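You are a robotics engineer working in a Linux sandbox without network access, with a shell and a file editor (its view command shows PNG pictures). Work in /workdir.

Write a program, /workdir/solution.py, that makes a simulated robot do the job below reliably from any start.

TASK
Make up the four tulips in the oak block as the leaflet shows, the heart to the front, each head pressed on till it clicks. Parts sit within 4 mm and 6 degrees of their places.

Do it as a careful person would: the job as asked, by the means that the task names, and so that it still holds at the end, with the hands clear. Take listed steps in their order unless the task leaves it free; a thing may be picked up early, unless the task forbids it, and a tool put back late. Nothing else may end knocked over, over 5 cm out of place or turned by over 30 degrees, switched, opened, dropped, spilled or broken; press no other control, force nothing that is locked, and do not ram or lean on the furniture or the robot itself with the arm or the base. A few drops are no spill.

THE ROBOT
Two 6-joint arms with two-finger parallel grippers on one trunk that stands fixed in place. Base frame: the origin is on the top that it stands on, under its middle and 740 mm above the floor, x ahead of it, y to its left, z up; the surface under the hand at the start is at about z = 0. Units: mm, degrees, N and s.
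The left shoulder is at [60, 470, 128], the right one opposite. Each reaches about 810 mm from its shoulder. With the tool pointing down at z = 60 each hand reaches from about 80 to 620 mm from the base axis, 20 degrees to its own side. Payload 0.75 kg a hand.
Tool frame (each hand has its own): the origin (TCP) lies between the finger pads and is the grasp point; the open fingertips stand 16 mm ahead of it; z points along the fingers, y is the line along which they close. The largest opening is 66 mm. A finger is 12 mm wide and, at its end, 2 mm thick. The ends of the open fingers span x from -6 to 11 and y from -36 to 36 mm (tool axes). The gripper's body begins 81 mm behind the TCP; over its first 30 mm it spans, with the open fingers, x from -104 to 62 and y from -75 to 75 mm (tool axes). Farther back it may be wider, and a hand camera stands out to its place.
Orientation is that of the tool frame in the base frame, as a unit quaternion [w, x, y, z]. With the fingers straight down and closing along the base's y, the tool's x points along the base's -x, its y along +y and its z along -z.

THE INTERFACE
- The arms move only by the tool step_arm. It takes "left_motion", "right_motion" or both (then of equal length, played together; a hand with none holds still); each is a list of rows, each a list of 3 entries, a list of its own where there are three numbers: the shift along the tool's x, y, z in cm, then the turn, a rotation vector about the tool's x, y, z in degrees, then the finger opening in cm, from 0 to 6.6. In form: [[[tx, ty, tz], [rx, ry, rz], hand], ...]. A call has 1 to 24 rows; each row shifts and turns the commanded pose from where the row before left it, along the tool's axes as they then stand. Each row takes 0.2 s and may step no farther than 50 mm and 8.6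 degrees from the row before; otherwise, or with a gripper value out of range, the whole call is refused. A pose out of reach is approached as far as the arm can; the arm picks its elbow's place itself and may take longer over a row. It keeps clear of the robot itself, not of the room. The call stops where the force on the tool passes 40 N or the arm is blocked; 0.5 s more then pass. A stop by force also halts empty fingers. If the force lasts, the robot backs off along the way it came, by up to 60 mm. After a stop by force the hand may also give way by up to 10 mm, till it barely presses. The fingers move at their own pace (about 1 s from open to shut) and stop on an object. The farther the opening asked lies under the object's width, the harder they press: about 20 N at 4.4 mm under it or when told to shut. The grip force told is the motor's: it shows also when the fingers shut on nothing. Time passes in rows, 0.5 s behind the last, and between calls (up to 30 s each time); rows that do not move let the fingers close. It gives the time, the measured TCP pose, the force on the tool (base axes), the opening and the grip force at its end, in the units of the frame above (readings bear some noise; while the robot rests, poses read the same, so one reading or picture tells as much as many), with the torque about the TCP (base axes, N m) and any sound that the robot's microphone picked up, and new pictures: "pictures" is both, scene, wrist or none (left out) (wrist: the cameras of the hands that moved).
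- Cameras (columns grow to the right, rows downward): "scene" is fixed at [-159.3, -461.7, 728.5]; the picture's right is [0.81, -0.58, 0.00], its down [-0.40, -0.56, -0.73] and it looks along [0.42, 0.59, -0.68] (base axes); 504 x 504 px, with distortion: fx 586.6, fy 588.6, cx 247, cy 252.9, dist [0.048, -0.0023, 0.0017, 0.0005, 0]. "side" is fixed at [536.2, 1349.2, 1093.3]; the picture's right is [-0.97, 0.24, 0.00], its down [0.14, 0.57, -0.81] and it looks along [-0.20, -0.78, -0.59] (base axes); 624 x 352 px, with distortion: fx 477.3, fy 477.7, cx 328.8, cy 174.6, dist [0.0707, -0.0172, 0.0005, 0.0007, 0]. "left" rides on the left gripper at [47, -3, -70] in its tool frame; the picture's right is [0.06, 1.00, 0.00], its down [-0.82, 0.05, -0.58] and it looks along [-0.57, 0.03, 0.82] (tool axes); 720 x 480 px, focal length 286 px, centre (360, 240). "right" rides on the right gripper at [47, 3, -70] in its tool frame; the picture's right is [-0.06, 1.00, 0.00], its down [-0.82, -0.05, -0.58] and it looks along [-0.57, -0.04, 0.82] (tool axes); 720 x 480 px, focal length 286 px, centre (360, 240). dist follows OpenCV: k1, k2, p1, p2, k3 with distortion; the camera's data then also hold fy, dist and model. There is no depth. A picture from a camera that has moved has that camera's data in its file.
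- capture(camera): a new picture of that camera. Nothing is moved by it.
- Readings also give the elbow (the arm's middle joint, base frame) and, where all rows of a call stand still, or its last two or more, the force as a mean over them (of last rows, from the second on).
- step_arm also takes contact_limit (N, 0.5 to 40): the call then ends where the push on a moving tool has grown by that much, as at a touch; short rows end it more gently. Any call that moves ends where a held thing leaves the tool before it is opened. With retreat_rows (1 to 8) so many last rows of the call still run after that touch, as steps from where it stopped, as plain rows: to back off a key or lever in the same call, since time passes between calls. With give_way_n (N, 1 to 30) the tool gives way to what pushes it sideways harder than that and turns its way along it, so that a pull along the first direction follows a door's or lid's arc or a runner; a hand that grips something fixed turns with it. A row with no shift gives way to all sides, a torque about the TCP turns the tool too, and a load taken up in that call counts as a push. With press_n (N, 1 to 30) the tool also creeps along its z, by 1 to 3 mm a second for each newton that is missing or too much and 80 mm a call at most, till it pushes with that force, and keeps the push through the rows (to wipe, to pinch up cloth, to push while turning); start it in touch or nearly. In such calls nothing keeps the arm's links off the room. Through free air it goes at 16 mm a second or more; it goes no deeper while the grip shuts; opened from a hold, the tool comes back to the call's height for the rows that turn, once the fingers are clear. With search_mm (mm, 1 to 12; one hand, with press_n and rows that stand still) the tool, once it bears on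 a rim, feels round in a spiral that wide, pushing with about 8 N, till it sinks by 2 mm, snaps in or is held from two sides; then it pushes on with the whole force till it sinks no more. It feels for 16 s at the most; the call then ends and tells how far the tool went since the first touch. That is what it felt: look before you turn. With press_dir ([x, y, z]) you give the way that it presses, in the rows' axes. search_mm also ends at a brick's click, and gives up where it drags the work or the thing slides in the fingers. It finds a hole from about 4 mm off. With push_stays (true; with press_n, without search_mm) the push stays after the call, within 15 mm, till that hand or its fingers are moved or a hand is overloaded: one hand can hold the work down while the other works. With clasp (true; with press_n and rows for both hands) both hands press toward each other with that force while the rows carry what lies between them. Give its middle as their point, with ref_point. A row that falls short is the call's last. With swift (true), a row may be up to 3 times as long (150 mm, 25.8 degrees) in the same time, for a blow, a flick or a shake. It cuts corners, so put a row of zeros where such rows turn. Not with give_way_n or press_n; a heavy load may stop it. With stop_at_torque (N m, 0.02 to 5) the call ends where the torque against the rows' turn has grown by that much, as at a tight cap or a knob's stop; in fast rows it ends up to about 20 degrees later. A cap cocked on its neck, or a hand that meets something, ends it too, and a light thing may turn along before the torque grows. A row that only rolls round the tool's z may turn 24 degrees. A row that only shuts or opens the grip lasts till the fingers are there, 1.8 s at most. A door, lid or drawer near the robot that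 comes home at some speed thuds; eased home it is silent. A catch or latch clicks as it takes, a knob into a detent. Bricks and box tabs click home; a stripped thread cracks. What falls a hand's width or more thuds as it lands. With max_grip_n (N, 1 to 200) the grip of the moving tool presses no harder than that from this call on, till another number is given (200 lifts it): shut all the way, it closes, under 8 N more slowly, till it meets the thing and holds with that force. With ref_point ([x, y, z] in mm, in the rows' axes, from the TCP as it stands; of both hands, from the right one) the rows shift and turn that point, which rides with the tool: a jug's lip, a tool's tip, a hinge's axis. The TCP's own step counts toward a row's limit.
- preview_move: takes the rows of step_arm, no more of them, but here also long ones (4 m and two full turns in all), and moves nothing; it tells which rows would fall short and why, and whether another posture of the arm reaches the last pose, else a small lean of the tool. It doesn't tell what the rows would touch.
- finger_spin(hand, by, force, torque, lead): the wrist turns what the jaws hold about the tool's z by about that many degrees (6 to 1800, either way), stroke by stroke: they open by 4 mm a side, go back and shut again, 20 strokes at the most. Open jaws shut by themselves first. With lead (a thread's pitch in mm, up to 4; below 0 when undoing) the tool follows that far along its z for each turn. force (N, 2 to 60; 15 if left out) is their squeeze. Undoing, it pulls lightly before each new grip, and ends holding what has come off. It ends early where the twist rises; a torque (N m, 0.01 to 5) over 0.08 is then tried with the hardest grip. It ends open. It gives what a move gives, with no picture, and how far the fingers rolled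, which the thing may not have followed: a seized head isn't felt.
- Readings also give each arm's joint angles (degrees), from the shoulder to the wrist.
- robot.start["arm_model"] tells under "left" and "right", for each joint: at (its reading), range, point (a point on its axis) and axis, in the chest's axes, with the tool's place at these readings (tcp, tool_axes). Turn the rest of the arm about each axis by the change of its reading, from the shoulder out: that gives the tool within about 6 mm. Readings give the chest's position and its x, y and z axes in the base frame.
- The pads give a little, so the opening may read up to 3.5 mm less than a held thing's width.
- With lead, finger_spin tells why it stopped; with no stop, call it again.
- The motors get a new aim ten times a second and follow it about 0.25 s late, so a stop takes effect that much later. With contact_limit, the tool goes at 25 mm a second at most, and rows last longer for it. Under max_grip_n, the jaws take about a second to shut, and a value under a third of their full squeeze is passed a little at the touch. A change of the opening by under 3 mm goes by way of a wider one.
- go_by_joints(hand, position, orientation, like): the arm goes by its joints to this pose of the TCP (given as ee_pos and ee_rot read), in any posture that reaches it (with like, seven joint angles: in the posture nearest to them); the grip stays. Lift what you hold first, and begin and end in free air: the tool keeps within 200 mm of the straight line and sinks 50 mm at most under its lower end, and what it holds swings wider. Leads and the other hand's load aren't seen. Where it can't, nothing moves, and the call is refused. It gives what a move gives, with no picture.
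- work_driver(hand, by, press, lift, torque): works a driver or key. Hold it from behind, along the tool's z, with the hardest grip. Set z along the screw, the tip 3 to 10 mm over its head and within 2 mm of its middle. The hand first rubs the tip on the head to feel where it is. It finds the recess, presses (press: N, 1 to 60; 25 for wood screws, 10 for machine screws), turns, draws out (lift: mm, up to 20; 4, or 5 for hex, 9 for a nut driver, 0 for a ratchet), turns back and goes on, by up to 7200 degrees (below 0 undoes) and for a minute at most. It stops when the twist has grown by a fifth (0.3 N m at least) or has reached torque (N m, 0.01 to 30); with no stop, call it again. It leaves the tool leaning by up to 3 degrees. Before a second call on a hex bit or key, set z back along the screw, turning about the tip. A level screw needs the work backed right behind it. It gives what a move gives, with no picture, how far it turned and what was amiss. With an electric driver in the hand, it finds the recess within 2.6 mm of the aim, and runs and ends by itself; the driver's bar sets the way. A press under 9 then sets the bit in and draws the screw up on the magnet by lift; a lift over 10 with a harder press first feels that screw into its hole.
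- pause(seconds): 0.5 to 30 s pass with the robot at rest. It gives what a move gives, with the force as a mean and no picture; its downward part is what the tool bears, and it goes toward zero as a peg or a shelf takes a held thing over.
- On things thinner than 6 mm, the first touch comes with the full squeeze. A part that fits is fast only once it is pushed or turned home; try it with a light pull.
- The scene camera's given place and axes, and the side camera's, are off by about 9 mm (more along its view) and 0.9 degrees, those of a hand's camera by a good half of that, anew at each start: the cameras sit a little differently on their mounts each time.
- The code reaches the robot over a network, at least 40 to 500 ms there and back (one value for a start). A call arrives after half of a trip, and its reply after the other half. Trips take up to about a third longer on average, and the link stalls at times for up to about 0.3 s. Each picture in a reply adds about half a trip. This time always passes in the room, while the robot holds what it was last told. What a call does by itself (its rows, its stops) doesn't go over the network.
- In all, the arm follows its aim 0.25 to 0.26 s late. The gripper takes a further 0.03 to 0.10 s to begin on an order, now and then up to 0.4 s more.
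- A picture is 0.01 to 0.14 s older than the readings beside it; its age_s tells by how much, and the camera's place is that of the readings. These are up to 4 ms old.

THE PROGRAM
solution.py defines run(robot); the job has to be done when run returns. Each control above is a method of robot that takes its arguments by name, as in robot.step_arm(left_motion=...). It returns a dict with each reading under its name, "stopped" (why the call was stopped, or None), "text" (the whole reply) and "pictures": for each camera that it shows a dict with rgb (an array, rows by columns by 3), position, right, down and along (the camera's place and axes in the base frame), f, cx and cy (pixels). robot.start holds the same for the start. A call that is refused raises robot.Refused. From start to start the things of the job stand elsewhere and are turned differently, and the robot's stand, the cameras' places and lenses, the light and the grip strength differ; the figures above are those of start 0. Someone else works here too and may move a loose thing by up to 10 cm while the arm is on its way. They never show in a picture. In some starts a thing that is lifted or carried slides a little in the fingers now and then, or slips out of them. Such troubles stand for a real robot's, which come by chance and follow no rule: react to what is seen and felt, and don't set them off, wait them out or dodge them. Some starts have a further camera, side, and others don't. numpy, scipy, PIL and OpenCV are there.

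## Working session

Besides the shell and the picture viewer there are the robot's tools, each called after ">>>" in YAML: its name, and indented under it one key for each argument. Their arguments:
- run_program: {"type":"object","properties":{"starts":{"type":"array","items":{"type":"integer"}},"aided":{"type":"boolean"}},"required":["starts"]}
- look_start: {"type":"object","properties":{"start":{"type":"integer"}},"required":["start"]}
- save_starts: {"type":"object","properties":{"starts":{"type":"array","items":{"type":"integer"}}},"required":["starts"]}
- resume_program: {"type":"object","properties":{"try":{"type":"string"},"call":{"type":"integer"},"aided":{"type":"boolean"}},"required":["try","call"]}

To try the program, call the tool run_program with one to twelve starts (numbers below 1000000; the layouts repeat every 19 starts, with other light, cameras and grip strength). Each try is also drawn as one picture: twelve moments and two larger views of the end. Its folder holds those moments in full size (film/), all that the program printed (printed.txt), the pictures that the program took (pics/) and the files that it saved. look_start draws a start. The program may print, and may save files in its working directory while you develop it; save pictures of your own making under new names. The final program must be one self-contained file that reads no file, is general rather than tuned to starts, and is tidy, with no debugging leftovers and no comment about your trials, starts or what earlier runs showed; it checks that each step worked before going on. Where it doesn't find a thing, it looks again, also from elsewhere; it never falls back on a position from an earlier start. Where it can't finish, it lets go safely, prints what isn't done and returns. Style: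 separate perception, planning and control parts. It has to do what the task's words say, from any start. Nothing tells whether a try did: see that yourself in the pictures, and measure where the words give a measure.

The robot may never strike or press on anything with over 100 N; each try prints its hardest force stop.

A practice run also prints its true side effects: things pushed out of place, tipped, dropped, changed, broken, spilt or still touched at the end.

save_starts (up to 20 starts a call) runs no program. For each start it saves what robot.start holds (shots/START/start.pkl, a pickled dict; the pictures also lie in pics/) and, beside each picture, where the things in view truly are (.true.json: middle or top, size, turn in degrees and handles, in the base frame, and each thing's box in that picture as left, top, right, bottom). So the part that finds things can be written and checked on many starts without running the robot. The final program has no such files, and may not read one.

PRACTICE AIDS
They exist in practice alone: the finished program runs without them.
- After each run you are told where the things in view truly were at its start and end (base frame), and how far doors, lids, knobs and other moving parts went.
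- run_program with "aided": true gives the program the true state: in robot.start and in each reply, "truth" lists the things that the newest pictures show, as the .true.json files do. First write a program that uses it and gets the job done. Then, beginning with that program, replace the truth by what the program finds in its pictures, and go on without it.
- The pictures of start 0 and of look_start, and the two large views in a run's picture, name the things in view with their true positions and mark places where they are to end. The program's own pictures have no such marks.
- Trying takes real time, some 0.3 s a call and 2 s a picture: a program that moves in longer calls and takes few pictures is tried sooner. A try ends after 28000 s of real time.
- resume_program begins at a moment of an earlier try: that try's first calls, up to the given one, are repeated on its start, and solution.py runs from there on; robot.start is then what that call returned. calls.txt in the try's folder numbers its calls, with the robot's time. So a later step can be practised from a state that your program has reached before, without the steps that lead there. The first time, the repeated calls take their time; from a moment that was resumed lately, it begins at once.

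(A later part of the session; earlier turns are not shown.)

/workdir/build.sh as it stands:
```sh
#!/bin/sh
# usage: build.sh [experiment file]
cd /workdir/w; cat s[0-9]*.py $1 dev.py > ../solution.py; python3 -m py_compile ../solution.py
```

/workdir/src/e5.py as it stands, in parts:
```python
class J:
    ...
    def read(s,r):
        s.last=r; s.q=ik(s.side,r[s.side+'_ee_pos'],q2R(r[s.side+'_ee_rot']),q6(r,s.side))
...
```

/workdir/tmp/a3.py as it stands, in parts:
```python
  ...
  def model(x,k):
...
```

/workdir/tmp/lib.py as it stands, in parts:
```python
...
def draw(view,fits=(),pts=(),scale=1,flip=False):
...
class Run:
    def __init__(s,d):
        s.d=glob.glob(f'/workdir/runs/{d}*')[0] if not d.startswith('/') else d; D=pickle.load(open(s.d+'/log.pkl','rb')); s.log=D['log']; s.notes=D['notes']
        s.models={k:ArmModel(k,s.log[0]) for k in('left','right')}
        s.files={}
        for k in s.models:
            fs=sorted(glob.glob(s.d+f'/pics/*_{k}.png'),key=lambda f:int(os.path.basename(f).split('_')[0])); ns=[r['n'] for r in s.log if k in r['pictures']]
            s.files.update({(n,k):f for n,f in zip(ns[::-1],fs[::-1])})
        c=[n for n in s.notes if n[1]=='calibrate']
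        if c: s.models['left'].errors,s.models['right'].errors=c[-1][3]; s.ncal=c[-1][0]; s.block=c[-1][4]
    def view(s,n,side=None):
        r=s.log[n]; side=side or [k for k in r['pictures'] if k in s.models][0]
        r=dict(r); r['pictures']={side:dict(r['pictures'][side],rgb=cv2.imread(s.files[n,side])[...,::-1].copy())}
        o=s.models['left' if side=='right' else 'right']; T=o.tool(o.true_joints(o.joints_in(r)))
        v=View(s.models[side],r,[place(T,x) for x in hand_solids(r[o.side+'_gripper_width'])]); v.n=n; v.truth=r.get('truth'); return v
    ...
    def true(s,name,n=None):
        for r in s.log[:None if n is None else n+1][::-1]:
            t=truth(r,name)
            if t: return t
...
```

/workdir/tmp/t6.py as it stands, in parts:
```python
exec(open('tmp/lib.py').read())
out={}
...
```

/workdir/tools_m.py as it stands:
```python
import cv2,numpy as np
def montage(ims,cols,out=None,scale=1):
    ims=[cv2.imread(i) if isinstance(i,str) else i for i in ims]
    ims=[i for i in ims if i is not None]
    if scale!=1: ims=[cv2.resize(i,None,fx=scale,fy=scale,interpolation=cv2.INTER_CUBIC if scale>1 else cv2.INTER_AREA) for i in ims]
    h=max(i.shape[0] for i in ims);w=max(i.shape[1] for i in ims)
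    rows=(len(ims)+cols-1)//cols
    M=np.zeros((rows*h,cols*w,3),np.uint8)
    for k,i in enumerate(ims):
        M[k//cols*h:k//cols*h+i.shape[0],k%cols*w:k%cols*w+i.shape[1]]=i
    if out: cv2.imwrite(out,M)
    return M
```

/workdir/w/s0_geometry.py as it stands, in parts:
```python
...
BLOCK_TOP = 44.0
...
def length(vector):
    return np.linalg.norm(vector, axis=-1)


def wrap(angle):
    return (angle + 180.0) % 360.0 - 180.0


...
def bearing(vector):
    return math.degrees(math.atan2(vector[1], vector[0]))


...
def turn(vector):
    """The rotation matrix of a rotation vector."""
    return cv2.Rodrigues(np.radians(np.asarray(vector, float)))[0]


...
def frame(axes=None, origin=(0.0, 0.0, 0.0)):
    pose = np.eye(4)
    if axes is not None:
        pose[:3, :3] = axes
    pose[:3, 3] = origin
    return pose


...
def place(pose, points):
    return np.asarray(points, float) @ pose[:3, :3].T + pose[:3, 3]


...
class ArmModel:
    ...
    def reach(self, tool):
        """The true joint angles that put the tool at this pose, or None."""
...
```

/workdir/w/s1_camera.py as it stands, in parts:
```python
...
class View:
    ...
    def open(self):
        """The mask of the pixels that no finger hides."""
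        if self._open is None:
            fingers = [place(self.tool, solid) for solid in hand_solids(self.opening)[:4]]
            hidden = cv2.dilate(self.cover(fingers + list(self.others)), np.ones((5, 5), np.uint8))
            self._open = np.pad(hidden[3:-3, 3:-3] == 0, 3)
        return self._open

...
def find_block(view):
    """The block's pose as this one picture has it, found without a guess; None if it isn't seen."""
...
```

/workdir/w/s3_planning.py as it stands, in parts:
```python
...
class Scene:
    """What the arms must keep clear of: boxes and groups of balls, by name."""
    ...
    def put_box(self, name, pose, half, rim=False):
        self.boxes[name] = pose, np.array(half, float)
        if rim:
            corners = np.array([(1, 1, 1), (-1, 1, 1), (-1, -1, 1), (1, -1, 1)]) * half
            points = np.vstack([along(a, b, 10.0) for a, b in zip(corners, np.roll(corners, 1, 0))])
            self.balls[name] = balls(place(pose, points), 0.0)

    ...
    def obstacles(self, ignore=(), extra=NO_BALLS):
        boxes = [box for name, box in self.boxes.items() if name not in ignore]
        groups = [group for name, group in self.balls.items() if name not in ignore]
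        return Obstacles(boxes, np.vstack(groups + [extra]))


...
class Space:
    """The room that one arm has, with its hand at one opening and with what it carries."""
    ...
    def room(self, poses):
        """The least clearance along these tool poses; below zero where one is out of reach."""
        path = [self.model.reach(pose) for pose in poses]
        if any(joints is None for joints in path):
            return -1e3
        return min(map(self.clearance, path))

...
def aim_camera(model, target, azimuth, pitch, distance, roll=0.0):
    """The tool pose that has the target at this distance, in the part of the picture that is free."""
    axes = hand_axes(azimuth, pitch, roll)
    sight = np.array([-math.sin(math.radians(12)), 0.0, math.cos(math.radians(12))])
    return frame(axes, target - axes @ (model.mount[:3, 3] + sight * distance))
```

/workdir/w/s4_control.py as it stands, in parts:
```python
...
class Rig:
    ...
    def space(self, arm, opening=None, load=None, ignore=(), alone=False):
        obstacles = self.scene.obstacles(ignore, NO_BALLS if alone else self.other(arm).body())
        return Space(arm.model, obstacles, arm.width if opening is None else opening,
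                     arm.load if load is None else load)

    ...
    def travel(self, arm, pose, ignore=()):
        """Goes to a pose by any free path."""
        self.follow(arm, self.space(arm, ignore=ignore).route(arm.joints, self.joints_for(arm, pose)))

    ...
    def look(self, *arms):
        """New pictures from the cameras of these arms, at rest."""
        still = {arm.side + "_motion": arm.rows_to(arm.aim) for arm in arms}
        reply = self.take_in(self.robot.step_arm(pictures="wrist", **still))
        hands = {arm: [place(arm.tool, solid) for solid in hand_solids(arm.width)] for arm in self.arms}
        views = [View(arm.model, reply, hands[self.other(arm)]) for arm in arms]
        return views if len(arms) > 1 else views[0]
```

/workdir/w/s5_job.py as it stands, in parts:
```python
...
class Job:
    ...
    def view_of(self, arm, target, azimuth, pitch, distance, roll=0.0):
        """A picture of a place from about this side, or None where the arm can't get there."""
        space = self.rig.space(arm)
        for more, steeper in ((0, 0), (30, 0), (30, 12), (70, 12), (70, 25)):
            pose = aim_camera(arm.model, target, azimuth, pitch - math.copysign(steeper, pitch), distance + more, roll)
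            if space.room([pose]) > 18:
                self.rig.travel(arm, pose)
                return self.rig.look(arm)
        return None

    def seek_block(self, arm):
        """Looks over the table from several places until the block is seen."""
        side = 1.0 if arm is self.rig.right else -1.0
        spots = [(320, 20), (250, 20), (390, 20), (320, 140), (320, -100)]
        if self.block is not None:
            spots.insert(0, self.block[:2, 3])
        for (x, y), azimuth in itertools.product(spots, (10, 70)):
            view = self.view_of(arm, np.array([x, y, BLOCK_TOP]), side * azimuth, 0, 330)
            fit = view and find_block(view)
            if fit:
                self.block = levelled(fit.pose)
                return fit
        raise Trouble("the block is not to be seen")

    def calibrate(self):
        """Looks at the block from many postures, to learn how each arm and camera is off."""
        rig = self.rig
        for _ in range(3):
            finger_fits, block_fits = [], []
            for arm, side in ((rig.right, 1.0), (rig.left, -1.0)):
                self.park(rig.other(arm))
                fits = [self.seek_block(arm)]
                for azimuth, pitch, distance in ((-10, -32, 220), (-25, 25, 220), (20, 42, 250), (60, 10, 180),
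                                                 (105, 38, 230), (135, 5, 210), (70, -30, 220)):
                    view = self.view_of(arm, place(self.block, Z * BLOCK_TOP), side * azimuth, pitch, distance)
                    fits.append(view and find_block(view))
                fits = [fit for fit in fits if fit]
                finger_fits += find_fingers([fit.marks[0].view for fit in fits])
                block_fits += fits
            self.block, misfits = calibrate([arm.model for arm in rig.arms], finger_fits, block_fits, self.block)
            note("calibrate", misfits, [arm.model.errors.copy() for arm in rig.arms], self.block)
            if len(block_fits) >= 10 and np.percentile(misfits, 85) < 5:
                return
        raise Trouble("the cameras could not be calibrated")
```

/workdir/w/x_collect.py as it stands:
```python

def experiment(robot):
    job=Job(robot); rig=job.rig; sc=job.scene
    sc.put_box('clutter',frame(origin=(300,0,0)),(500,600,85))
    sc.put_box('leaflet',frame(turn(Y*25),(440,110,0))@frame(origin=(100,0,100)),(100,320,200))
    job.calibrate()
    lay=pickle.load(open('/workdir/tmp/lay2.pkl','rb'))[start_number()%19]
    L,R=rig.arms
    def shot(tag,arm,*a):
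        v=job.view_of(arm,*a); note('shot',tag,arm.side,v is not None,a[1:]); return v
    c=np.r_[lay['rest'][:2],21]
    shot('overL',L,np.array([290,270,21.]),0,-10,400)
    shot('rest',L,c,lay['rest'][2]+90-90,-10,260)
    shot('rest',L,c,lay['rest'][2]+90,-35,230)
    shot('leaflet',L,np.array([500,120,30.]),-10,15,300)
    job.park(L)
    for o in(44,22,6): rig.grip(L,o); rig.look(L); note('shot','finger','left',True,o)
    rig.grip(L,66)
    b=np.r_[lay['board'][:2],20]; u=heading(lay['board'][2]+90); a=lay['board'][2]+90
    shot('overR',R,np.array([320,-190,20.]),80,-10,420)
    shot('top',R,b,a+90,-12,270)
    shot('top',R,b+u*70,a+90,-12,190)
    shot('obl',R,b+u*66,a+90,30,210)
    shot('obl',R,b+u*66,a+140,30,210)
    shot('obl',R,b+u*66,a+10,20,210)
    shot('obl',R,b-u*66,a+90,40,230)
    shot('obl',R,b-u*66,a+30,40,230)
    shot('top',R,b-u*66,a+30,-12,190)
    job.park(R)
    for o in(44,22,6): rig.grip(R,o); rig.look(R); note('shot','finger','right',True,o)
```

```bash
cd /workdir; python3 - <<'E'
s=open('w/s3_planning.py').read()
s+='''

def varied_views(space, target, count):
    """Tool poses for pictures of a place, in postures that differ as much as they can."""
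    poses = [aim_camera(space.model, target, *way) for way in
             itertools.product(range(-180, 180, 20), (-30, -15, 0, 15, 30, 45, 55), (200, 260))]
    poses = [pose for pose in poses if space.room([pose]) > 18]
    joints = np.array([space.model.reach(pose) for pose in poses]).reshape(-1, 6) * (1, 1, 1, 1, 1, 0.4)
    free = [k for k in range(len(poses)) if abs(joints[k, 5]) < 50 and abs(joints[k, 3]) < 75 and joints[k, 4] > 25]
    chosen = free[:1]
    while len(chosen) < min(count, len(free)):
        chosen.append(max(free, key=lambda k: length(joints[chosen] - joints[k]).min()))
    return [poses[k] for k in sorted(chosen, key=lambda k: -joints[k, 5])]
'''
open('w/s3_planning.py','w').write(s)
s=open('w/s5_job.py').read()
a=s.index('                for azimuth, pitch, distance in'); b=s.index('                fits = [fit for fit in fits if fit]')
s=s[:a]+'''                for pose in varied_views(rig.space(arm), place(self.block, Z * BLOCK_TOP), 8):
                    rig.travel(arm, pose)
                    fits.append(find_block(rig.look(arm)))
'''+s[b:]
s=s.replace("for arm, side in ((rig.right, 1.0), (rig.left, -1.0)):","for arm in (rig.right, rig.left):")
s=s.replace("((0, 0), (30, 0), (30, 12), (70, 12), (70, 25))","((0, 0), (30, 0), (0, 12), (30, 12), (0, 25), (70, 12), (70, 25), (0, 40))")
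s=s.replace("pitch - math.copysign(steeper, pitch)","pitch + math.copysign(steeper, 25 - pitch)")
s=s.replace("itertools.product(spots, (10, 70))","itertools.product(spots, (50, 10))")
open('w/s5_job.py','w').write(s)
E
cat > tmp/t7.py <<'E'
exec(open('tmp/lib.py').read())
R=Run('009'); 
sc=Scene(); sc.put_box('clutter',frame(origin=(300,0,0)),(500,600,85))
sc.put_box('leaflet',frame(turn(Y*25),(440,110,0))@frame(origin=(100,0,100)),(100,320,200))
for side in('right','left'):
  m=R.models[side]; m.errors*=0
  sp=Space(m,sc.obstacles(),66)
  for x,y in[(250,-80),(250,140),(400,140)]:
    t=time.time();V=varied_views(sp,np.array([x,y,44.]),8); print(side,x,y,time.time()-t); print(np.array([m.reach(p) for p in V]).round().T)
E
python3 tmp/t7.py
```

```text
right 250 -80 0.10666012763977051
[[  77.   46.  106.   70.   76.   28.   33.   18.]
 [  22.   -5.  -22.  -36.   10.  -30.   41.   11.]
 [  62.  117.  147.  144.   90.  152.   50.  110.]
 [ -14.   30.  -69.  -15.  -15.   72.   39.   54.]
 [ 102.   54.   53.   28.   76.   43.  114.   81.]
 [ 115.  112.  110.   20. -101. -102. -118. -122.]]
right 250 140 0.031055450439453125
[[ 60.  82.  82.  69.  67.  56.  50.  50.]
 [ 39.  32.   6.  17.   5.  38.  35.  13.]
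 [ 50.  62. 105.  78. 106.  43.  75. 106.]
 [ 27. -22. -32.   7.  22.  27.  60.  69.]
 [ 76.  64.  30.  56.  26.  85.  63.  42.]
 [116.  48.  44. -13. -30. -63. -97. -97.]]
right 400 140 0.024012327194213867
[[ 76.  76.  73.  66.  61.  55.  52.  46.]
 [ 18.  42.  20.  44.  15.  45.  30.  17.]
 [100.  54.  85.  40.  93.  39.  75. 100.]
 [-67. -42. -36. -14.  -1.  13.  33.  67.]
 [ 32.  62.  41.  69.  27.  69.  38.  30.]
 [ 86.  69.  54.  28.   2. -27. -48. -85.]]
left 250 -80 0.04818415641784668
[[  56.   52.   80.   80.   67.   55.   44.   79.]
 [  27.   44.   38.   -4.   15.   43.    6.   39.]
 [  71.   31.   36.  118.   89.   42.  117.   45.]
 [  29.   31.  -13.  -33.    9.   30.   71.  -13.]
 [  70.  102.   99.   27.   47.   91.   46.   88.]
 [ 109.  100.   57.   44.  -17.  -83. -104. -122.]]
left 250 140 0.10278987884521484
[[  84.  113.   37.   41.   59.   86.    7.   27.]
 [   7.  -36.  -12.   29.  -50.   -1.  -35.   15.]
 [ 100.  155.  124.   57.  151.  112.  155.   99.]
 [ -29.  -64.   32.   21.    1.  -32.   64.   41.]
 [  82.   60.   58.  116.   34.   70.   61.   88.]
 [ 111.  107.  103.   47.   -2.  -83. -108. -123.]]
left 400 140 0.08558773994445801
[[  26.   67.   79.   63.   33.   62.   32.   13.]
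 [  -3.   51.  -15.   15.   28.    6.   31.    3.]
 [ 103.   38.  141.   89.   52.  103.   49.  127.]
 [  27.  -39.  -73.  -31.   15.  -31.   15.   73.]
 [  64.  116.   48.   74.  104.   60.  105.   52.]
 [ 117.  117.  109.   92.   76. -104. -105. -116.]]
```

```bash
cd /workdir; sed -i 's/^def experiment(robot):/def experiment(robot):/' w/x_collect.py; ./build.sh x_collect.py
```

```text
(no output)
```

>>> run_program:
  starts: [0,2,3,4,5,6,7,8,9,10,11,12]
  aided: true

```text
start 0: the program ran to its end; ended at 235 s after 88 calls; force stops 0; side effects: none; picture: runs/010_start0/film.png
truly, at the start (base frame, mm): oak block middle [258.0, 71.0, 22.0], turned 62.0 degrees; short stem middle [261.0, 261.0, 21.0], turned -111.0 degrees; tulip leaf middle [342.0, -136.0, 51.0], turned -68.0 degrees; longest stem middle [290.0, 336.0, 21.0], turned -111.0 degrees; tulip leaf middle [367.0, -198.0, 51.0], turned -68.0 degrees; long stem middle [304.0, 373.0, 21.0], turned -111.0 degrees; tulip leaf middle [404.0, -112.0, 51.0], turned -68.0 degrees; shortest stem middle [275.0, 298.0, 21.0], turned -111.0 degrees; tulip leaf middle [430.0, -183.0, 14.0], turned -60.0 degrees; pink tulip head middle [232.0, -251.0, 39.0], turned 112.0 degrees; white tulip head middle [268.0, -165.0, 39.0], turned 112.0 degrees; yellow tulip head middle [207.0, -190.0, 39.0], turned 112.0 degrees; red tulip head middle [303.0, -243.0, 39.0], turned -132.0 degrees; peg board middle [311.0, -183.0, 13.0], turned -68.0 degrees; leaflet middle [548.0, 169.0, 133.0], turned -90.0 degrees; folded pink t-shirt middle [265.0, -420.0, 30.0], turned -89.0 degrees
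truly, at the end (base frame, mm): oak block middle [258.0, 71.0, 22.0], turned 62.0 degrees; short stem middle [261.0, 261.0, 21.0], turned -111.0 degrees; tulip leaf middle [342.0, -136.0, 51.0], turned -68.0 degrees; longest stem middle [290.0, 336.0, 21.0], turned -111.0 degrees; tulip leaf middle [367.0, -198.0, 51.0], turned -68.0 degrees; long stem middle [304.0, 373.0, 21.0], turned -111.0 degrees; tulip leaf middle [404.0, -112.0, 51.0], turned -68.0 degrees; shortest stem middle [275.0, 298.0, 21.0], turned -111.0 degrees; tulip leaf middle [430.0, -183.0, 14.0], turned -60.0 degrees; pink tulip head middle [232.0, -251.0, 39.0], turned 112.0 degrees; white tulip head middle [268.0, -165.0, 39.0], turned 112.0 degrees; yellow tulip head middle [207.0, -190.0, 39.0], turned 112.0 degrees; red tulip head middle [303.0, -243.0, 39.0], turned -132.0 degrees; folded pink t-shirt middle [265.0, -420.0, 30.0], turned -89.0 degrees; folded pink t-shirt middle [273.0, -417.0, 10.0], turned -91.0 degrees; stem rest middle [280.0, 319.0, 12.0], turned -111.0 degrees

start 2: the program ran to its end; ended at 227 s after 87 calls; force stops 0; side effects: none; picture: runs/010_start2/film.png
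truly, at the start (base frame, mm): oak block middle [358.0, 13.0, 22.0], turned -71.0 degrees; short stem middle [254.0, 223.0, 21.0], turned -109.0 degrees; tulip leaf middle [414.0, -188.0, 17.0], turned -96.0 degrees; longest stem middle [281.0, 298.0, 21.0], turned -109.0 degrees; tulip leaf middle [434.0, -245.0, 51.0], turned -91.0 degrees; long stem middle [294.0, 336.0, 21.0], turned -109.0 degrees; tulip leaf middle [500.0, -180.0, 51.0], turned -91.0 degrees; shortest stem middle [268.0, 260.0, 21.0], turned -109.0 degrees; tulip leaf middle [499.0, -246.0, 51.0], turned -91.0 degrees; pink tulip head middle [288.0, -243.0, 39.0], turned 89.0 degrees; white tulip head middle [355.0, -177.0, 39.0], turned 89.0 degrees; yellow tulip head middle [289.0, -177.0, 39.0], turned 89.0 degrees; red tulip head middle [354.0, -243.0, 39.0], turned 89.0 degrees; peg board middle [388.0, -211.0, 13.0], turned -91.0 degrees; leaflet middle [595.0, 119.0, 133.0], turned -89.0 degrees; stem rest middle [272.0, 281.0, 12.0], turned -109.0 degrees
truly, at the end (base frame, mm): oak block middle [358.0, 13.0, 22.0], turned -71.0 degrees; short stem middle [254.0, 223.0, 21.0], turned -109.0 degrees; tulip leaf middle [414.0, -188.0, 17.0], turned -96.0 degrees; longest stem middle [281.0, 298.0, 21.0], turned -109.0 degrees; tulip leaf middle [434.0, -245.0, 51.0], turned -91.0 degrees; long stem middle [294.0, 336.0, 21.0], turned -109.0 degrees; tulip leaf middle [500.0, -180.0, 51.0], turned -91.0 degrees; shortest stem middle [268.0, 260.0, 21.0], turned -109.0 degrees; tulip leaf middle [499.0, -246.0, 51.0], turned -91.0 degrees; pink tulip head middle [288.0, -243.0, 39.0], turned 89.0 degrees; white tulip head middle [355.0, -177.0, 39.0], turned 89.0 degrees; yellow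 tulip head middle [289.0, -177.0, 39.0], turned 89.0 degrees; red tulip head middle [354.0, -243.0, 39.0], turned 89.0 degrees; folded pink t-shirt middle [315.0, -470.0, 30.0], turned -89.0 degrees; stem rest middle [272.0, 281.0, 12.0], turned -109.0 degrees; folded pink t-shirt middle [323.0, -467.0, 10.0], turned -91.0 degrees

start 3: the program ran to its end; ended at 246 s after 90 calls; force stops 0; side effects: none; picture: runs/010_start3/film.png
truly, at the start (base frame, mm): oak block middle [382.0, 86.0, 22.0], turned 114.0 degrees; short stem middle [344.0, 236.0, 21.0], turned -87.0 degrees; tulip leaf middle [302.0, -95.0, 6.0], turned -96.0 degrees; longest stem middle [339.0, 315.0, 21.0], turned -87.0 degrees; tulip leaf middle [295.0, -202.0, 51.0], turned -100.0 degrees; long stem middle [337.0, 355.0, 21.0], turned -87.0 degrees; tulip leaf middle [371.0, -148.0, 51.0], turned -100.0 degrees; shortest stem middle [342.0, 276.0, 21.0], turned -87.0 degrees; tulip leaf middle [360.0, -213.0, 51.0], turned -100.0 degrees; pink tulip head middle [152.0, -177.0, 39.0], turned 80.0 degrees; white tulip head middle [228.0, -123.0, 39.0], turned 80.0 degrees; yellow tulip head middle [163.0, -112.0, 39.0], turned 80.0 degrees; red tulip head middle [233.0, -175.0, 39.0], turned 71.0 degrees; peg board middle [255.0, -161.0, 13.0], turned -100.0 degrees; stem rest middle [337.0, 296.0, 12.0], turned -87.0 degrees; leaflet middle [618.0, 197.0, 133.0], turned -89.0 degrees
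truly, at the end (base frame, mm): oak block middle [382.0, 86.0, 22.0], turned 114.0 degrees; short stem middle [344.0, 236.0, 21.0], turned -87.0 degrees; tulip leaf middle [302.0, -95.0, 6.0], turned -96.0 degrees; longest stem middle [339.0, 315.0, 21.0], turned -87.0 degrees; tulip leaf middle [295.0, -202.0, 51.0], turned -100.0 degrees; long stem middle [337.0, 355.0, 21.0], turned -87.0 degrees; tulip leaf middle [371.0, -148.0, 51.0], turned -100.0 degrees; shortest stem middle [342.0, 276.0, 21.0], turned -87.0 degrees; tulip leaf middle [360.0, -213.0, 51.0], turned -100.0 degrees; pink tulip head middle [152.0, -177.0, 39.0], turned 80.0 degrees; white tulip head middle [228.0, -123.0, 39.0], turned 80.0 degrees; yellow tulip head middle [163.0, -112.0, 39.0], turned 80.0 degrees; red tulip head middle [233.0, -175.0, 39.0], turned 71.0 degrees; folded pink t-shirt middle [315.0, -420.0, 30.0], turned -89.0 degrees; folded pink t-shirt middle [323.0, -417.0, 10.0], turned -91.0 degrees; stem rest middle [337.0, 296.0, 12.0], turned -87.0 degrees

start 4: the program ran to its end; ended at 222 s after 93 calls; force stops 0; side effects: none; picture: runs/010_start4/film.png
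truly, at the start (base frame, mm): oak block middle [290.0, 61.0, 22.0], turned -81.0 degrees; short stem middle [268.0, 316.0, 21.0], turned -127.0 degrees; tulip leaf middle [445.0, -140.0, 16.0], turned -42.0 degrees; longest stem middle [317.0, 380.0, 21.0], turned -127.0 degrees; tulip leaf middle [445.0, -205.0, 51.0], turned -89.0 degrees; long stem middle [341.0, 412.0, 21.0], turned -127.0 degrees; tulip leaf middle [529.0, -112.0, 6.0], turned -161.0 degrees; shortest stem middle [292.0, 348.0, 21.0], turned -127.0 degrees; tulip leaf middle [511.0, -204.0, 51.0], turned -89.0 degrees; pink tulip head middle [300.0, -207.0, 39.0], turned 91.0 degrees; white tulip head middle [364.0, -140.0, 39.0], turned 91.0 degrees; yellow tulip head middle [298.0, -141.0, 39.0], turned 91.0 degrees; red tulip head middle [385.0, -207.0, 39.0], turned -135.0 degrees; peg board middle [398.0, -172.0, 13.0], turned -89.0 degrees; leaflet middle [591.0, 196.0, 133.0], turned -86.0 degrees; folded pink t-shirt middle [315.0, -420.0, 30.0], turned -89.0 degrees
truly, at the end (base frame, mm): oak block middle [290.0, 61.0, 22.0], turned -81.0 degrees; short stem middle [268.0, 316.0, 21.0], turned -127.0 degrees; tulip leaf middle [445.0, -140.0, 16.0], turned -42.0 degrees; longest stem middle [317.0, 380.0, 21.0], turned -127.0 degrees; tulip leaf middle [445.0, -205.0, 51.0], turned -89.0 degrees; long stem middle [341.0, 412.0, 21.0], turned -127.0 degrees; tulip leaf middle [529.0, -112.0, 6.0], turned -161.0 degrees; shortest stem middle [292.0, 348.0, 21.0], turned -127.0 degrees; tulip leaf middle [511.0, -204.0, 51.0], turned -89.0 degrees; pink tulip head middle [300.0, -207.0, 39.0], turned 91.0 degrees; white tulip head middle [364.0, -140.0, 39.0], turned 91.0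 degrees; yellow tulip head middle [298.0, -141.0, 39.0], turned 91.0 degrees; red tulip head middle [385.0, -207.0, 39.0], turned -135.0 degrees; folded pink t-shirt middle [315.0, -420.0, 30.0], turned -89.0 degrees; stem rest middle [303.0, 366.0, 12.0], turned -127.0 degrees; folded pink t-shirt middle [323.0, -417.0, 10.0], turned -91.0 degrees

start 5: the program ran to its end; ended at 201 s after 86 calls; force stops 0; side effects: none; picture: runs/010_start5/film.png
truly, at the start (base frame, mm): oak block middle [363.0, 60.0, 22.0], turned -105.0 degrees; short stem middle [355.0, 259.0, 21.0], turned -83.0 degrees; tulip leaf middle [414.0, -195.0, 51.0], turned -108.0 degrees; longest stem middle [345.0, 338.0, 21.0], turned -83.0 degrees; tulip leaf middle [385.0, -283.0, 12.0], turned -13.0 degrees; long stem middle [340.0, 378.0, 21.0], turned -83.0 degrees; tulip leaf middle [476.0, -216.0, 51.0], turned -108.0 degrees; shortest stem middle [350.0, 299.0, 21.0], turned -83.0 degrees; tulip leaf middle [456.0, -279.0, 51.0], turned -108.0 degrees; pink tulip head middle [255.0, -212.0, 39.0], turned 72.0 degrees; white tulip head middle [355.0, -183.0, 39.0], turned -47.0 degrees; yellow tulip head middle [276.0, -149.0, 39.0], turned 72.0 degrees; red tulip head middle [318.0, -248.0, 39.0], turned -39.0 degrees; peg board middle [360.0, -211.0, 13.0], turned -108.0 degrees; leaflet middle [610.0, 118.0, 133.0], turned -91.0 degrees; stem rest middle [345.0, 319.0, 12.0], turned -83.0 degrees
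truly, at the end (base frame, mm): oak block middle [363.0, 60.0, 22.0], turned -105.0 degrees; short stem middle [355.0, 259.0, 21.0], turned -83.0 degrees; tulip leaf middle [414.0, -195.0, 51.0], turned -108.0 degrees; longest stem middle [345.0, 338.0, 21.0], turned -83.0 degrees; tulip leaf middle [385.0, -283.0, 12.0], turned -13.0 degrees; long stem middle [340.0, 378.0, 21.0], turned -83.0 degrees; tulip leaf middle [476.0, -216.0, 51.0], turned -108.0 degrees; shortest stem middle [350.0, 299.0, 21.0], turned -83.0 degrees; tulip leaf middle [456.0, -279.0, 51.0], turned -108.0 degrees; pink tulip head middle [255.0, -212.0, 39.0], turned 72.0 degrees; white tulip head middle [355.0, -183.0, 39.0], turned -47.0 degrees; yellow tulip head middle [276.0, -149.0, 39.0], turned 72.0 degrees; red tulip head middle [318.0, -248.0, 39.0], turned -39.0 degrees; folded pink t-shirt middle [315.0, -470.0, 30.0], turned -89.0 degrees; stem rest middle [345.0, 319.0, 12.0], turned -83.0 degrees; folded pink t-shirt middle [323.0, -467.0, 10.0], turned -91.0 degrees

start 6: the program ran to its end; ended at 248 s after 94 calls; force stops 0; side effects: none; picture: runs/010_start6/film.png
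truly, at the start (base frame, mm): oak block middle [311.0, 37.0, 22.0], turned 25.0 degrees; short stem middle [381.0, 200.0, 21.0], turned -82.0 degrees; tulip leaf middle [274.0, -173.0, 51.0], turned -83.0 degrees; longest stem middle [370.0, 279.0, 21.0], turned -82.0 degrees; tulip leaf middle [282.0, -239.0, 51.0], turned -83.0 degrees; long stem middle [365.0, 319.0, 21.0], turned -82.0 degrees; tulip leaf middle [322.0, -171.0, 18.0], turned -129.0 degrees; shortest stem middle [375.0, 239.0, 21.0], turned -82.0 degrees; tulip leaf middle [347.0, -230.0, 51.0], turned -83.0 degrees; pink tulip head middle [138.0, -256.0, 39.0], turned 97.0 degrees; white tulip head middle [195.0, -182.0, 39.0], turned 97.0 degrees; yellow tulip head middle [129.0, -190.0, 39.0], turned 97.0 degrees; red tulip head middle [203.0, -248.0, 39.0], turned 97.0 degrees; leaflet middle [613.0, 68.0, 133.0], turned -94.0 degrees; peg board middle [232.0, -211.0, 13.0], turned -83.0 degrees; stem rest middle [370.0, 259.0, 12.0], turned -82.0 degrees
truly, at the end (base frame, mm): oak block middle [311.0, 37.0, 22.0], turned 25.0 degrees; short stem middle [381.0, 200.0, 21.0], turned -82.0 degrees; tulip leaf middle [274.0, -173.0, 51.0], turned -83.0 degrees; longest stem middle [370.0, 279.0, 21.0], turned -82.0 degrees; tulip leaf middle [282.0, -239.0, 51.0], turned -83.0 degrees; long stem middle [365.0, 319.0, 21.0], turned -82.0 degrees; tulip leaf middle [322.0, -171.0, 18.0], turned -129.0 degrees; shortest stem middle [375.0, 239.0, 21.0], turned -82.0 degrees; tulip leaf middle [347.0, -230.0, 51.0], turned -83.0 degrees; pink tulip head middle [138.0, -256.0, 39.0], turned 97.0 degrees; white tulip head middle [195.0, -182.0, 39.0], turned 97.0 degrees; yellow tulip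 head middle [129.0, -190.0, 39.0], turned 97.0 degrees; red tulip head middle [203.0, -248.0, 39.0], turned 97.0 degrees; folded pink t-shirt middle [315.0, -520.0, 30.0], turned -89.0 degrees; stem rest middle [370.0, 259.0, 12.0], turned -82.0 degrees; peg board middle [232.0, -211.0, 13.0], turned -83.0 degrees

start 7: the program ran to its end; ended at 191 s after 82 calls; force stops 0; side effects: none; picture: runs/010_start7/film.png
truly, at the start (base frame, mm): oak block middle [332.0, 139.0, 22.0], turned 1.0 degrees; short stem middle [326.0, 259.0, 21.0], turned -100.0 degrees; tulip leaf middle [480.0, -48.0, 51.0], turned -107.0 degrees; longest stem middle [339.0, 338.0, 21.0], turned -100.0 degrees; tulip leaf middle [462.0, -111.0, 51.0], turned -107.0 degrees; long stem middle [346.0, 377.0, 21.0], turned -100.0 degrees; tulip leaf middle [543.0, -66.0, 51.0], turned -107.0 degrees; shortest stem middle [333.0, 299.0, 21.0], turned -100.0 degrees; tulip leaf middle [525.0, -130.0, 51.0], turned -107.0 degrees; pink tulip head middle [322.0, -69.0, 39.0], turned 74.0 degrees; white tulip head middle [404.0, -25.0, 39.0], turned 74.0 degrees; yellow tulip head middle [342.0, 7.0, 39.0], turned -115.0 degrees; red tulip head middle [375.0, -102.0, 39.0], turned -103.0 degrees; peg board middle [427.0, -65.0, 13.0], turned -106.0 degrees; stem rest middle [333.0, 320.0, 12.0], turned -100.0 degrees; folded pink t-shirt middle [315.0, -320.0, 30.0], turned -89.0 degrees
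truly, at the end (base frame, mm): oak block middle [332.0, 139.0, 22.0], turned 1.0 degrees; short stem middle [326.0, 259.0, 21.0], turned -100.0 degrees; tulip leaf middle [480.0, -48.0, 51.0], turned -107.0 degrees; longest stem middle [339.0, 338.0, 21.0], turned -100.0 degrees; tulip leaf middle [462.0, -111.0, 51.0], turned -107.0 degrees; long stem middle [346.0, 377.0, 21.0], turned -100.0 degrees; tulip leaf middle [543.0, -66.0, 51.0], turned -107.0 degrees; shortest stem middle [333.0, 299.0, 21.0], turned -100.0 degrees; tulip leaf middle [525.0, -130.0, 51.0], turned -107.0 degrees; pink tulip head middle [323.0, -69.0, 39.0], turned 74.0 degrees; white tulip head middle [404.0, -25.0, 39.0], turned 74.0 degrees; yellow tulip head middle [342.0, 7.0, 39.0], turned -115.0 degrees; red tulip head middle [375.0, -102.0, 39.0], turned -103.0 degrees; folded pink t-shirt middle [315.0, -320.0, 30.0], turned -89.0 degrees; folded pink t-shirt middle [323.0, -317.0, 10.0], turned -91.0 degrees; stem rest middle [333.0, 320.0, 12.0], turned -100.0 degrees

start 8: the program ran to its end; ended at 245 s after 90 calls; force stops 0; side effects: none; picture: runs/010_start8/film.png
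truly, at the start (base frame, mm): oak block middle [273.0, -43.0, 22.0], turned 13.0 degrees; short stem middle [248.0, 86.0, 21.0], turned -102.0 degrees; tulip leaf middle [408.0, -252.0, 51.0], turned -110.0 degrees; longest stem middle [265.0, 164.0, 21.0], turned -102.0 degrees; tulip leaf middle [377.0, -299.0, 20.0], turned 97.0 degrees; long stem middle [273.0, 203.0, 21.0], turned -102.0 degrees; tulip leaf middle [463.0, -279.0, 19.0], turned 15.0 degrees; shortest stem middle [256.0, 125.0, 21.0], turned -102.0 degrees; tulip leaf middle [442.0, -311.0, 18.0], turned 6.0 degrees; pink tulip head middle [249.0, -263.0, 39.0], turned 70.0 degrees; white tulip head middle [334.0, -224.0, 39.0], turned 70.0 degrees; yellow tulip head middle [272.0, -201.0, 39.0], turned 70.0 degrees; red tulip head middle [311.0, -286.0, 39.0], turned 70.0 degrees; stem rest middle [258.0, 146.0, 12.0], turned -102.0 degrees; peg board middle [354.0, -266.0, 13.0], turned -110.0 degrees; leaflet middle [591.0, 87.0, 133.0], turned -86.0 degrees
truly, at the end (base frame, mm): oak block middle [273.0, -43.0, 22.0], turned 13.0 degrees; short stem middle [248.0, 86.0, 21.0], turned -102.0 degrees; tulip leaf middle [408.0, -252.0, 51.0], turned -110.0 degrees; longest stem middle [265.0, 164.0, 21.0], turned -102.0 degrees; tulip leaf middle [377.0, -299.0, 20.0], turned 97.0 degrees; long stem middle [273.0, 203.0, 21.0], turned -102.0 degrees; tulip leaf middle [463.0, -279.0, 19.0], turned 15.0 degrees; shortest stem middle [256.0, 125.0, 21.0], turned -102.0 degrees; tulip leaf middle [442.0, -311.0, 18.0], turned 6.0 degrees; pink tulip head middle [249.0, -263.0, 39.0], turned 70.0 degrees; white tulip head middle [334.0, -224.0, 39.0], turned 70.0 degrees; yellow tulip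 head middle [272.0, -201.0, 39.0], turned 70.0 degrees; red tulip head middle [311.0, -286.0, 39.0], turned 70.0 degrees; peg board middle [354.0, -266.0, 13.0], turned -110.0 degrees; folded pink t-shirt middle [315.0, -520.0, 30.0], turned -89.0 degrees; folded pink t-shirt middle [323.0, -517.0, 10.0], turned -91.0 degrees

start 9: the program ran to its end; ended at 212 s after 88 calls; force stops 0; side effects: none; picture: runs/010_start9/film.png
truly, at the start (base frame, mm): oak block middle [399.0, 71.0, 22.0], turned -104.0 degrees; short stem middle [270.0, 244.0, 21.0], turned -101.0 degrees; tulip leaf middle [350.0, -127.0, 51.0], turned -76.0 degrees; longest stem middle [285.0, 323.0, 21.0], turned -101.0 degrees; tulip leaf middle [378.0, -200.0, 14.0], turned 174.0 degrees; long stem middle [293.0, 362.0, 21.0], turned -101.0 degrees; tulip leaf middle [414.0, -111.0, 51.0], turned -76.0 degrees; shortest stem middle [277.0, 284.0, 21.0], turned -101.0 degrees; tulip leaf middle [431.0, -175.0, 51.0], turned -76.0 degrees; pink tulip head middle [226.0, -227.0, 39.0], turned 105.0 degrees; white tulip head middle [273.0, -146.0, 39.0], turned 105.0 degrees; yellow tulip head middle [222.0, -169.0, 39.0], turned -50.0 degrees; red tulip head middle [290.0, -210.0, 39.0], turned 105.0 degrees; peg board middle [313.0, -170.0, 13.0], turned -75.0 degrees; folded pink t-shirt middle [315.0, -420.0, 30.0], turned -89.0 degrees; stem rest middle [278.0, 305.0, 12.0], turned -101.0 degrees
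truly, at the end (base frame, mm): oak block middle [399.0, 71.0, 22.0], turned -104.0 degrees; short stem middle [270.0, 244.0, 21.0], turned -101.0 degrees; tulip leaf middle [350.0, -127.0, 51.0], turned -76.0 degrees; longest stem middle [285.0, 323.0, 21.0], turned -101.0 degrees; tulip leaf middle [378.0, -200.0, 14.0], turned 174.0 degrees; long stem middle [293.0, 362.0, 21.0], turned -101.0 degrees; tulip leaf middle [414.0, -111.0, 51.0], turned -76.0 degrees; shortest stem middle [277.0, 284.0, 21.0], turned -101.0 degrees; tulip leaf middle [431.0, -175.0, 51.0], turned -76.0 degrees; pink tulip head middle [226.0, -227.0, 39.0], turned 105.0 degrees; white tulip head middle [273.0, -146.0, 39.0], turned 105.0 degrees; yellow tulip head middle [222.0, -169.0, 39.0], turned -50.0 degrees; red tulip head middle [290.0, -210.0, 39.0], turned 105.0 degrees; folded pink t-shirt middle [315.0, -420.0, 30.0], turned -89.0 degrees; stem rest middle [278.0, 305.0, 12.0], turned -101.0 degrees; folded pink t-shirt middle [323.0, -417.0, 10.0], turned -91.0 degrees

start 10: the program ran to its end; ended at 240 s after 96 calls; force stops 0; side effects: none; picture: runs/010_start10/film.png
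truly, at the start (base frame, mm): oak block middle [286.0, 116.0, 22.0], turned -124.0 degrees; short stem middle [333.0, 261.0, 21.0], turned -89.0 degrees; tulip leaf middle [315.0, -64.0, 17.0], turned 111.0 degrees; longest stem middle [331.0, 341.0, 21.0], turned -89.0 degrees; tulip leaf middle [345.0, -135.0, 51.0], turned -75.0 degrees; long stem middle [331.0, 381.0, 21.0], turned -89.0 degrees; tulip leaf middle [403.0, -51.0, 13.0], turned -146.0 degrees; shortest stem middle [332.0, 301.0, 21.0], turned -89.0 degrees; tulip leaf middle [408.0, -118.0, 51.0], turned -75.0 degrees; pink tulip head middle [204.0, -172.0, 39.0], turned 105.0 degrees; white tulip head middle [251.0, -91.0, 39.0], turned 105.0 degrees; yellow tulip head middle [187.0, -108.0, 39.0], turned 105.0 degrees; red tulip head middle [268.0, -154.0, 39.0], turned 105.0 degrees; peg board middle [291.0, -114.0, 13.0], turned -75.0 degrees; stem rest middle [329.0, 321.0, 12.0], turned -89.0 degrees; leaflet middle [553.0, 177.0, 133.0], turned -89.0 degrees
truly, at the end (base frame, mm): oak block middle [286.0, 116.0, 22.0], turned -124.0 degrees; short stem middle [333.0, 261.0, 21.0], turned -89.0 degrees; tulip leaf middle [315.0, -64.0, 17.0], turned 111.0 degrees; longest stem middle [331.0, 341.0, 21.0], turned -89.0 degrees; tulip leaf middle [345.0, -135.0, 51.0], turned -75.0 degrees; long stem middle [331.0, 381.0, 21.0], turned -89.0 degrees; tulip leaf middle [403.0, -51.0, 13.0], turned -146.0 degrees; shortest stem middle [332.0, 301.0, 21.0], turned -89.0 degrees; tulip leaf middle [408.0, -118.0, 51.0], turned -75.0 degrees; pink tulip head middle [204.0, -172.0, 39.0], turned 105.0 degrees; white tulip head middle [251.0, -91.0, 39.0], turned 105.0 degrees; yellow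 tulip head middle [187.0, -108.0, 39.0], turned 105.0 degrees; red tulip head middle [268.0, -154.0, 39.0], turned 105.0 degrees; folded pink t-shirt middle [265.0, -420.0, 30.0], turned -89.0 degrees; folded pink t-shirt middle [273.0, -417.0, 10.0], turned -91.0 degrees; stem rest middle [329.0, 321.0, 12.0], turned -89.0 degrees

start 11: the program ran to its end; ended at 232 s after 94 calls; force stops 0; side effects: none; picture: runs/010_start11/film.png
truly, at the start (base frame, mm): oak block middle [312.0, 71.0, 22.0], turned -178.0 degrees; short stem middle [283.0, 179.0, 21.0], turned -73.0 degrees; tulip leaf middle [294.0, -64.0, 51.0], turned -67.0 degrees; longest stem middle [261.0, 255.0, 21.0], turned -73.0 degrees; tulip leaf middle [321.0, -125.0, 51.0], turned -67.0 degrees; long stem middle [249.0, 294.0, 21.0], turned -73.0 degrees; tulip leaf middle [355.0, -38.0, 51.0], turned -67.0 degrees; shortest stem middle [272.0, 217.0, 21.0], turned -73.0 degrees; tulip leaf middle [381.0, -98.0, 51.0], turned -67.0 degrees; pink tulip head middle [187.0, -182.0, 39.0], turned 114.0 degrees; white tulip head middle [221.0, -95.0, 39.0], turned 114.0 degrees; yellow tulip head middle [161.0, -122.0, 39.0], turned 114.0 degrees; red tulip head middle [248.0, -156.0, 39.0], turned 114.0 degrees; peg board middle [265.0, -112.0, 13.0], turned -66.0 degrees; stem rest middle [263.0, 236.0, 12.0], turned -73.0 degrees; leaflet middle [597.0, 206.0, 133.0], turned -84.0 degrees
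truly, at the end (base frame, mm): oak block middle [312.0, 71.0, 22.0], turned -178.0 degrees; short stem middle [283.0, 179.0, 21.0], turned -73.0 degrees; tulip leaf middle [294.0, -64.0, 51.0], turned -67.0 degrees; longest stem middle [261.0, 255.0, 21.0], turned -73.0 degrees; tulip leaf middle [321.0, -125.0, 51.0], turned -67.0 degrees; long stem middle [249.0, 294.0, 21.0], turned -73.0 degrees; tulip leaf middle [355.0, -38.0, 51.0], turned -67.0 degrees; shortest stem middle [272.0, 217.0, 21.0], turned -73.0 degrees; tulip leaf middle [381.0, -98.0, 51.0], turned -67.0 degrees; pink tulip head middle [187.0, -182.0, 39.0], turned 114.0 degrees; white tulip head middle [221.0, -95.0, 39.0], turned 114.0 degrees; yellow tulip head middle [161.0, -122.0, 39.0], turned 114.0 degrees; red tulip head middle [248.0, -156.0, 39.0], turned 114.0 degrees; folded pink t-shirt middle [315.0, -420.0, 30.0], turned -89.0 degrees; folded pink t-shirt middle [323.0, -417.0, 10.0], turned -91.0 degrees; stem rest middle [263.0, 236.0, 12.0], turned -73.0 degrees

start 12: the program ran to its end; ended at 213 s after 87 calls; force stops 0; side effects: none; picture: runs/010_start12/film.png
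truly, at the start (base frame, mm): oak block middle [309.0, 5.0, 22.0], turned -100.0 degrees; short stem middle [192.0, 180.0, 21.0], turned -73.0 degrees; tulip leaf middle [301.0, -238.0, 51.0], turned -72.0 degrees; longest stem middle [169.0, 256.0, 21.0], turned -73.0 degrees; tulip leaf middle [322.0, -300.0, 51.0], turned -72.0 degrees; long stem middle [158.0, 295.0, 21.0], turned -73.0 degrees; tulip leaf middle [363.0, -217.0, 51.0], turned -72.0 degrees; shortest stem middle [181.0, 218.0, 21.0], turned -73.0 degrees; tulip leaf middle [384.0, -279.0, 51.0], turned -72.0 degrees; pink tulip head middle [184.0, -346.0, 39.0], turned 109.0 degrees; white tulip head middle [225.0, -262.0, 39.0], turned 109.0 degrees; yellow tulip head middle [163.0, -283.0, 39.0], turned 109.0 degrees; red tulip head middle [248.0, -305.0, 39.0], turned -68.0 degrees; leaflet middle [561.0, 67.0, 133.0], turned -87.0 degrees; stem rest middle [172.0, 237.0, 12.0], turned -73.0 degrees; peg board middle [267.0, -283.0, 13.0], turned -71.0 degrees
truly, at the end (base frame, mm): oak block middle [309.0, 5.0, 22.0], turned -100.0 degrees; short stem middle [192.0, 180.0, 21.0], turned -73.0 degrees; tulip leaf middle [301.0, -238.0, 51.0], turned -72.0 degrees; longest stem middle [169.0, 256.0, 21.0], turned -73.0 degrees; tulip leaf middle [322.0, -300.0, 51.0], turned -72.0 degrees; long stem middle [158.0, 295.0, 21.0], turned -73.0 degrees; tulip leaf middle [363.0, -217.0, 51.0], turned -72.0 degrees; shortest stem middle [181.0, 218.0, 21.0], turned -73.0 degrees; tulip leaf middle [384.0, -279.0, 51.0], turned -72.0 degrees; pink tulip head middle [184.0, -346.0, 39.0], turned 109.0 degrees; white tulip head middle [225.0, -262.0, 39.0], turned 109.0 degrees; yellow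 tulip head middle [163.0, -283.0, 39.0], turned 109.0 degrees; red tulip head middle [248.0, -305.0, 39.0], turned -68.0 degrees; peg board middle [267.0, -283.0, 13.0], turned -71.0 degrees; folded pink t-shirt middle [265.0, -520.0, 30.0], turned -89.0 degrees; stem rest middle [172.0, 237.0, 12.0], turned -73.0 degrees
```

```bash
cd /workdir; cat > tmp/t8.py <<'E'
exec(open('tmp/lib.py').read())
for d in sorted(glob.glob('/workdir/runs/%s_*'%sys.argv[1]),key=lambda s:int(s.split('start')[-1])):
    R=Run(d); tb=R.true('oak block'); c=[n for n in R.notes if n[1]=='calibrate']
    cr=[n[2][-80:] for n in R.notes if n[1]=='CRASH']
    if not c: print(d,cr); continue
    m=c[-1][2]
    print(d[-8:],len(c),len(m),R.block[:2,3]-tb['centre'][:2],round(wrap(bearing(R.block[:3,0])-tb['yaw']),1),'mis',np.percentile(m,[50,85,100]),'wall',round(R.notes[-1][-1]),'t',R.log[R.ncal]['time_s'],cr,'noshot',sum(n[1]=='shot' and not n[4] for n in R.notes))
    print('     ',R.models['left'].errors[[0,1,2,3,4,5,10,11,12]],R.models['right'].errors[[0,1,2,3,4,5,10,11,12]])
E
python3 tmp/t8.py 010
```

```text
0_start0 1 22 [1.54 0.04] -0.3 mis [1.14 2.25 8.3 ] wall 285 t 130.4 [] noshot 0
      [-1.28 -0.92  0.64  2.94 -0.66  1.27  0.12  0.74  0.33] [ 0.57 -0.07  0.01 -0.68 -1.01  1.06 -0.11 -0.74  0.21]
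0_start2 1 23 [-3.86  0.99] 0.3 mis [1.07 1.91 3.73] wall 269 t 117.7 [] noshot 0
      [ 0.75 -0.03  0.23 -2.54  1.15  1.24 -0.   -1.25  0.41] [ 0.71  0.45 -0.21 -1.93  0.97 -0.83 -0.    1.24 -0.18]
0_start3 1 23 [-1.58  0.73] -0.2 mis [1.32 2.58 4.41] wall 312 t 138.5 [] noshot 0
      [ 1.38  0.65  0.04 -4.54  0.54  0.39 -0.07 -1.    1.49] [ 0.14  0.58 -0.11 -1.    1.41  1.88  0.08  1.    0.05]
0_start4 1 25 [ 4.07 -4.45] -0.5 mis [1.51 3.39 5.22] wall 270 t 126.8 [] noshot 1
      [ 0.82  0.16  0.37  0.18 -3.23 -2.38 -0.1   0.32  0.89] [-0.73 -0.29  0.11  0.02  1.27  2.55  0.09 -0.31 -0.4 ]
0_start5 1 22 [1.31 4.12] 1.5 mis [1.2  3.94 5.37] wall 261 t 105.5 [] noshot 0
      [-1.9  -0.35  0.39  2.09  2.29  0.24  0.22  0.66 -0.51] [ 1.74  0.29 -0.06 -2.32 -2.51 -2.41 -0.22 -0.65 -0.57]
0_start6 1 23 [0.28 4.94] 1.1 mis [1.48 2.04 5.  ] wall 304 t 140.1 [] noshot 0
      [-0.53 -0.26  0.43 -0.82  1.37  3.56  0.12  0.2   0.66] [ 1.43  0.25 -0.35 -1.02 -2.13 -2.01 -0.12 -0.21 -0.01]
0_start7 1 22 [0.99 3.03] -0.2 mis [1.47 2.15 2.93] wall 245 t 109.1 [] noshot 3
      [-0.2   0.02  0.12 -0.    0.32  5.75 -0.07  1.77 -0.26] [-1.26 -0.1  -0.85  4.23  1.28 -0.61  0.06 -1.77 -0.53]
0_start8 1 26 [-5.32 -0.13] -0.3 mis [1.57 2.26 2.88] wall 299 t 132.5 [] noshot 0
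      [ 0.17 -0.21  0.27 -0.08  0.95  0.9   0.01  0.75 -0.07] [ 0.34  0.04  0.09 -0.67  1.37  2.37 -0.01 -0.76  1.23]
0_start9 1 24 [ 6.88 -1.64] -0.1 mis [1.12 1.78 4.05] wall 284 t 118.2 [] noshot 0
      [-0.27  0.19  0.02  0.5  -1.94 -2.18  0.11 -0.43  0.69] [ 1.56  0.08 -0.19 -4.25 -1.89  4.3  -0.11  0.43 -1.29]
_start10 1 20 [ 2.57 -2.12] -0.4 mis [ 1.22  1.75 11.29] wall 299 t 137.1 [] noshot 0
      [-0.42  0.39  0.16  1.43 -0.49 -5.5  -0.01  0.24  0.3 ] [-0.61  0.23 -0.12  0.16  1.    3.27  0.01 -0.24  0.26]
_start11 1 23 [ 5.17 -0.44] -0.1 mis [1.33 2.23 3.19] wall 294 t 134.2 [] noshot 0
      [ 0.66 -0.11  0.26 -2.09 -1.5  -1.54 -0.03 -1.44 -0.46] [ 0.1   0.67  0.16 -1.54 -0.5   1.37  0.04  1.44  1.31]
_start12 1 28 [-2.97  1.82] 0.0 mis [1.43 1.97 5.01] wall 284 t 123.3 [] noshot 0
      [ 0.43 -0.36  0.01 -1.35  1.41  2.   -0.08  0.79 -0.9 ] [-0.74 -0.29  0.05  2.73  0.71 -0.9   0.07 -0.78  0.04]
```

```bash
cd /workdir; cat > tmp/t9.py <<'E'
exec(open('tmp/lib.py').read())
ims=[]
for st in (0,3,4,8):
    R=Run('010_start%d'%st) if st!=1 else Run('009')
    for n in R.notes:
        if n[1]=='shot' and n[2] in('overL','rest','leaflet') and n[4]: ims.append(draw(R.view(n[0]),flip=True)[150:])
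montage(ims,4,'tmp/a.png',0.7)
E
sed -i "s#glob.glob(f'/workdir/runs/{d}\*')\[0\]#sorted(glob.glob(f'/workdir/runs/{d}*'),key=len)[0]#" tmp/lib.py; python3 tmp/t9.py
```

```text
(no output)
```

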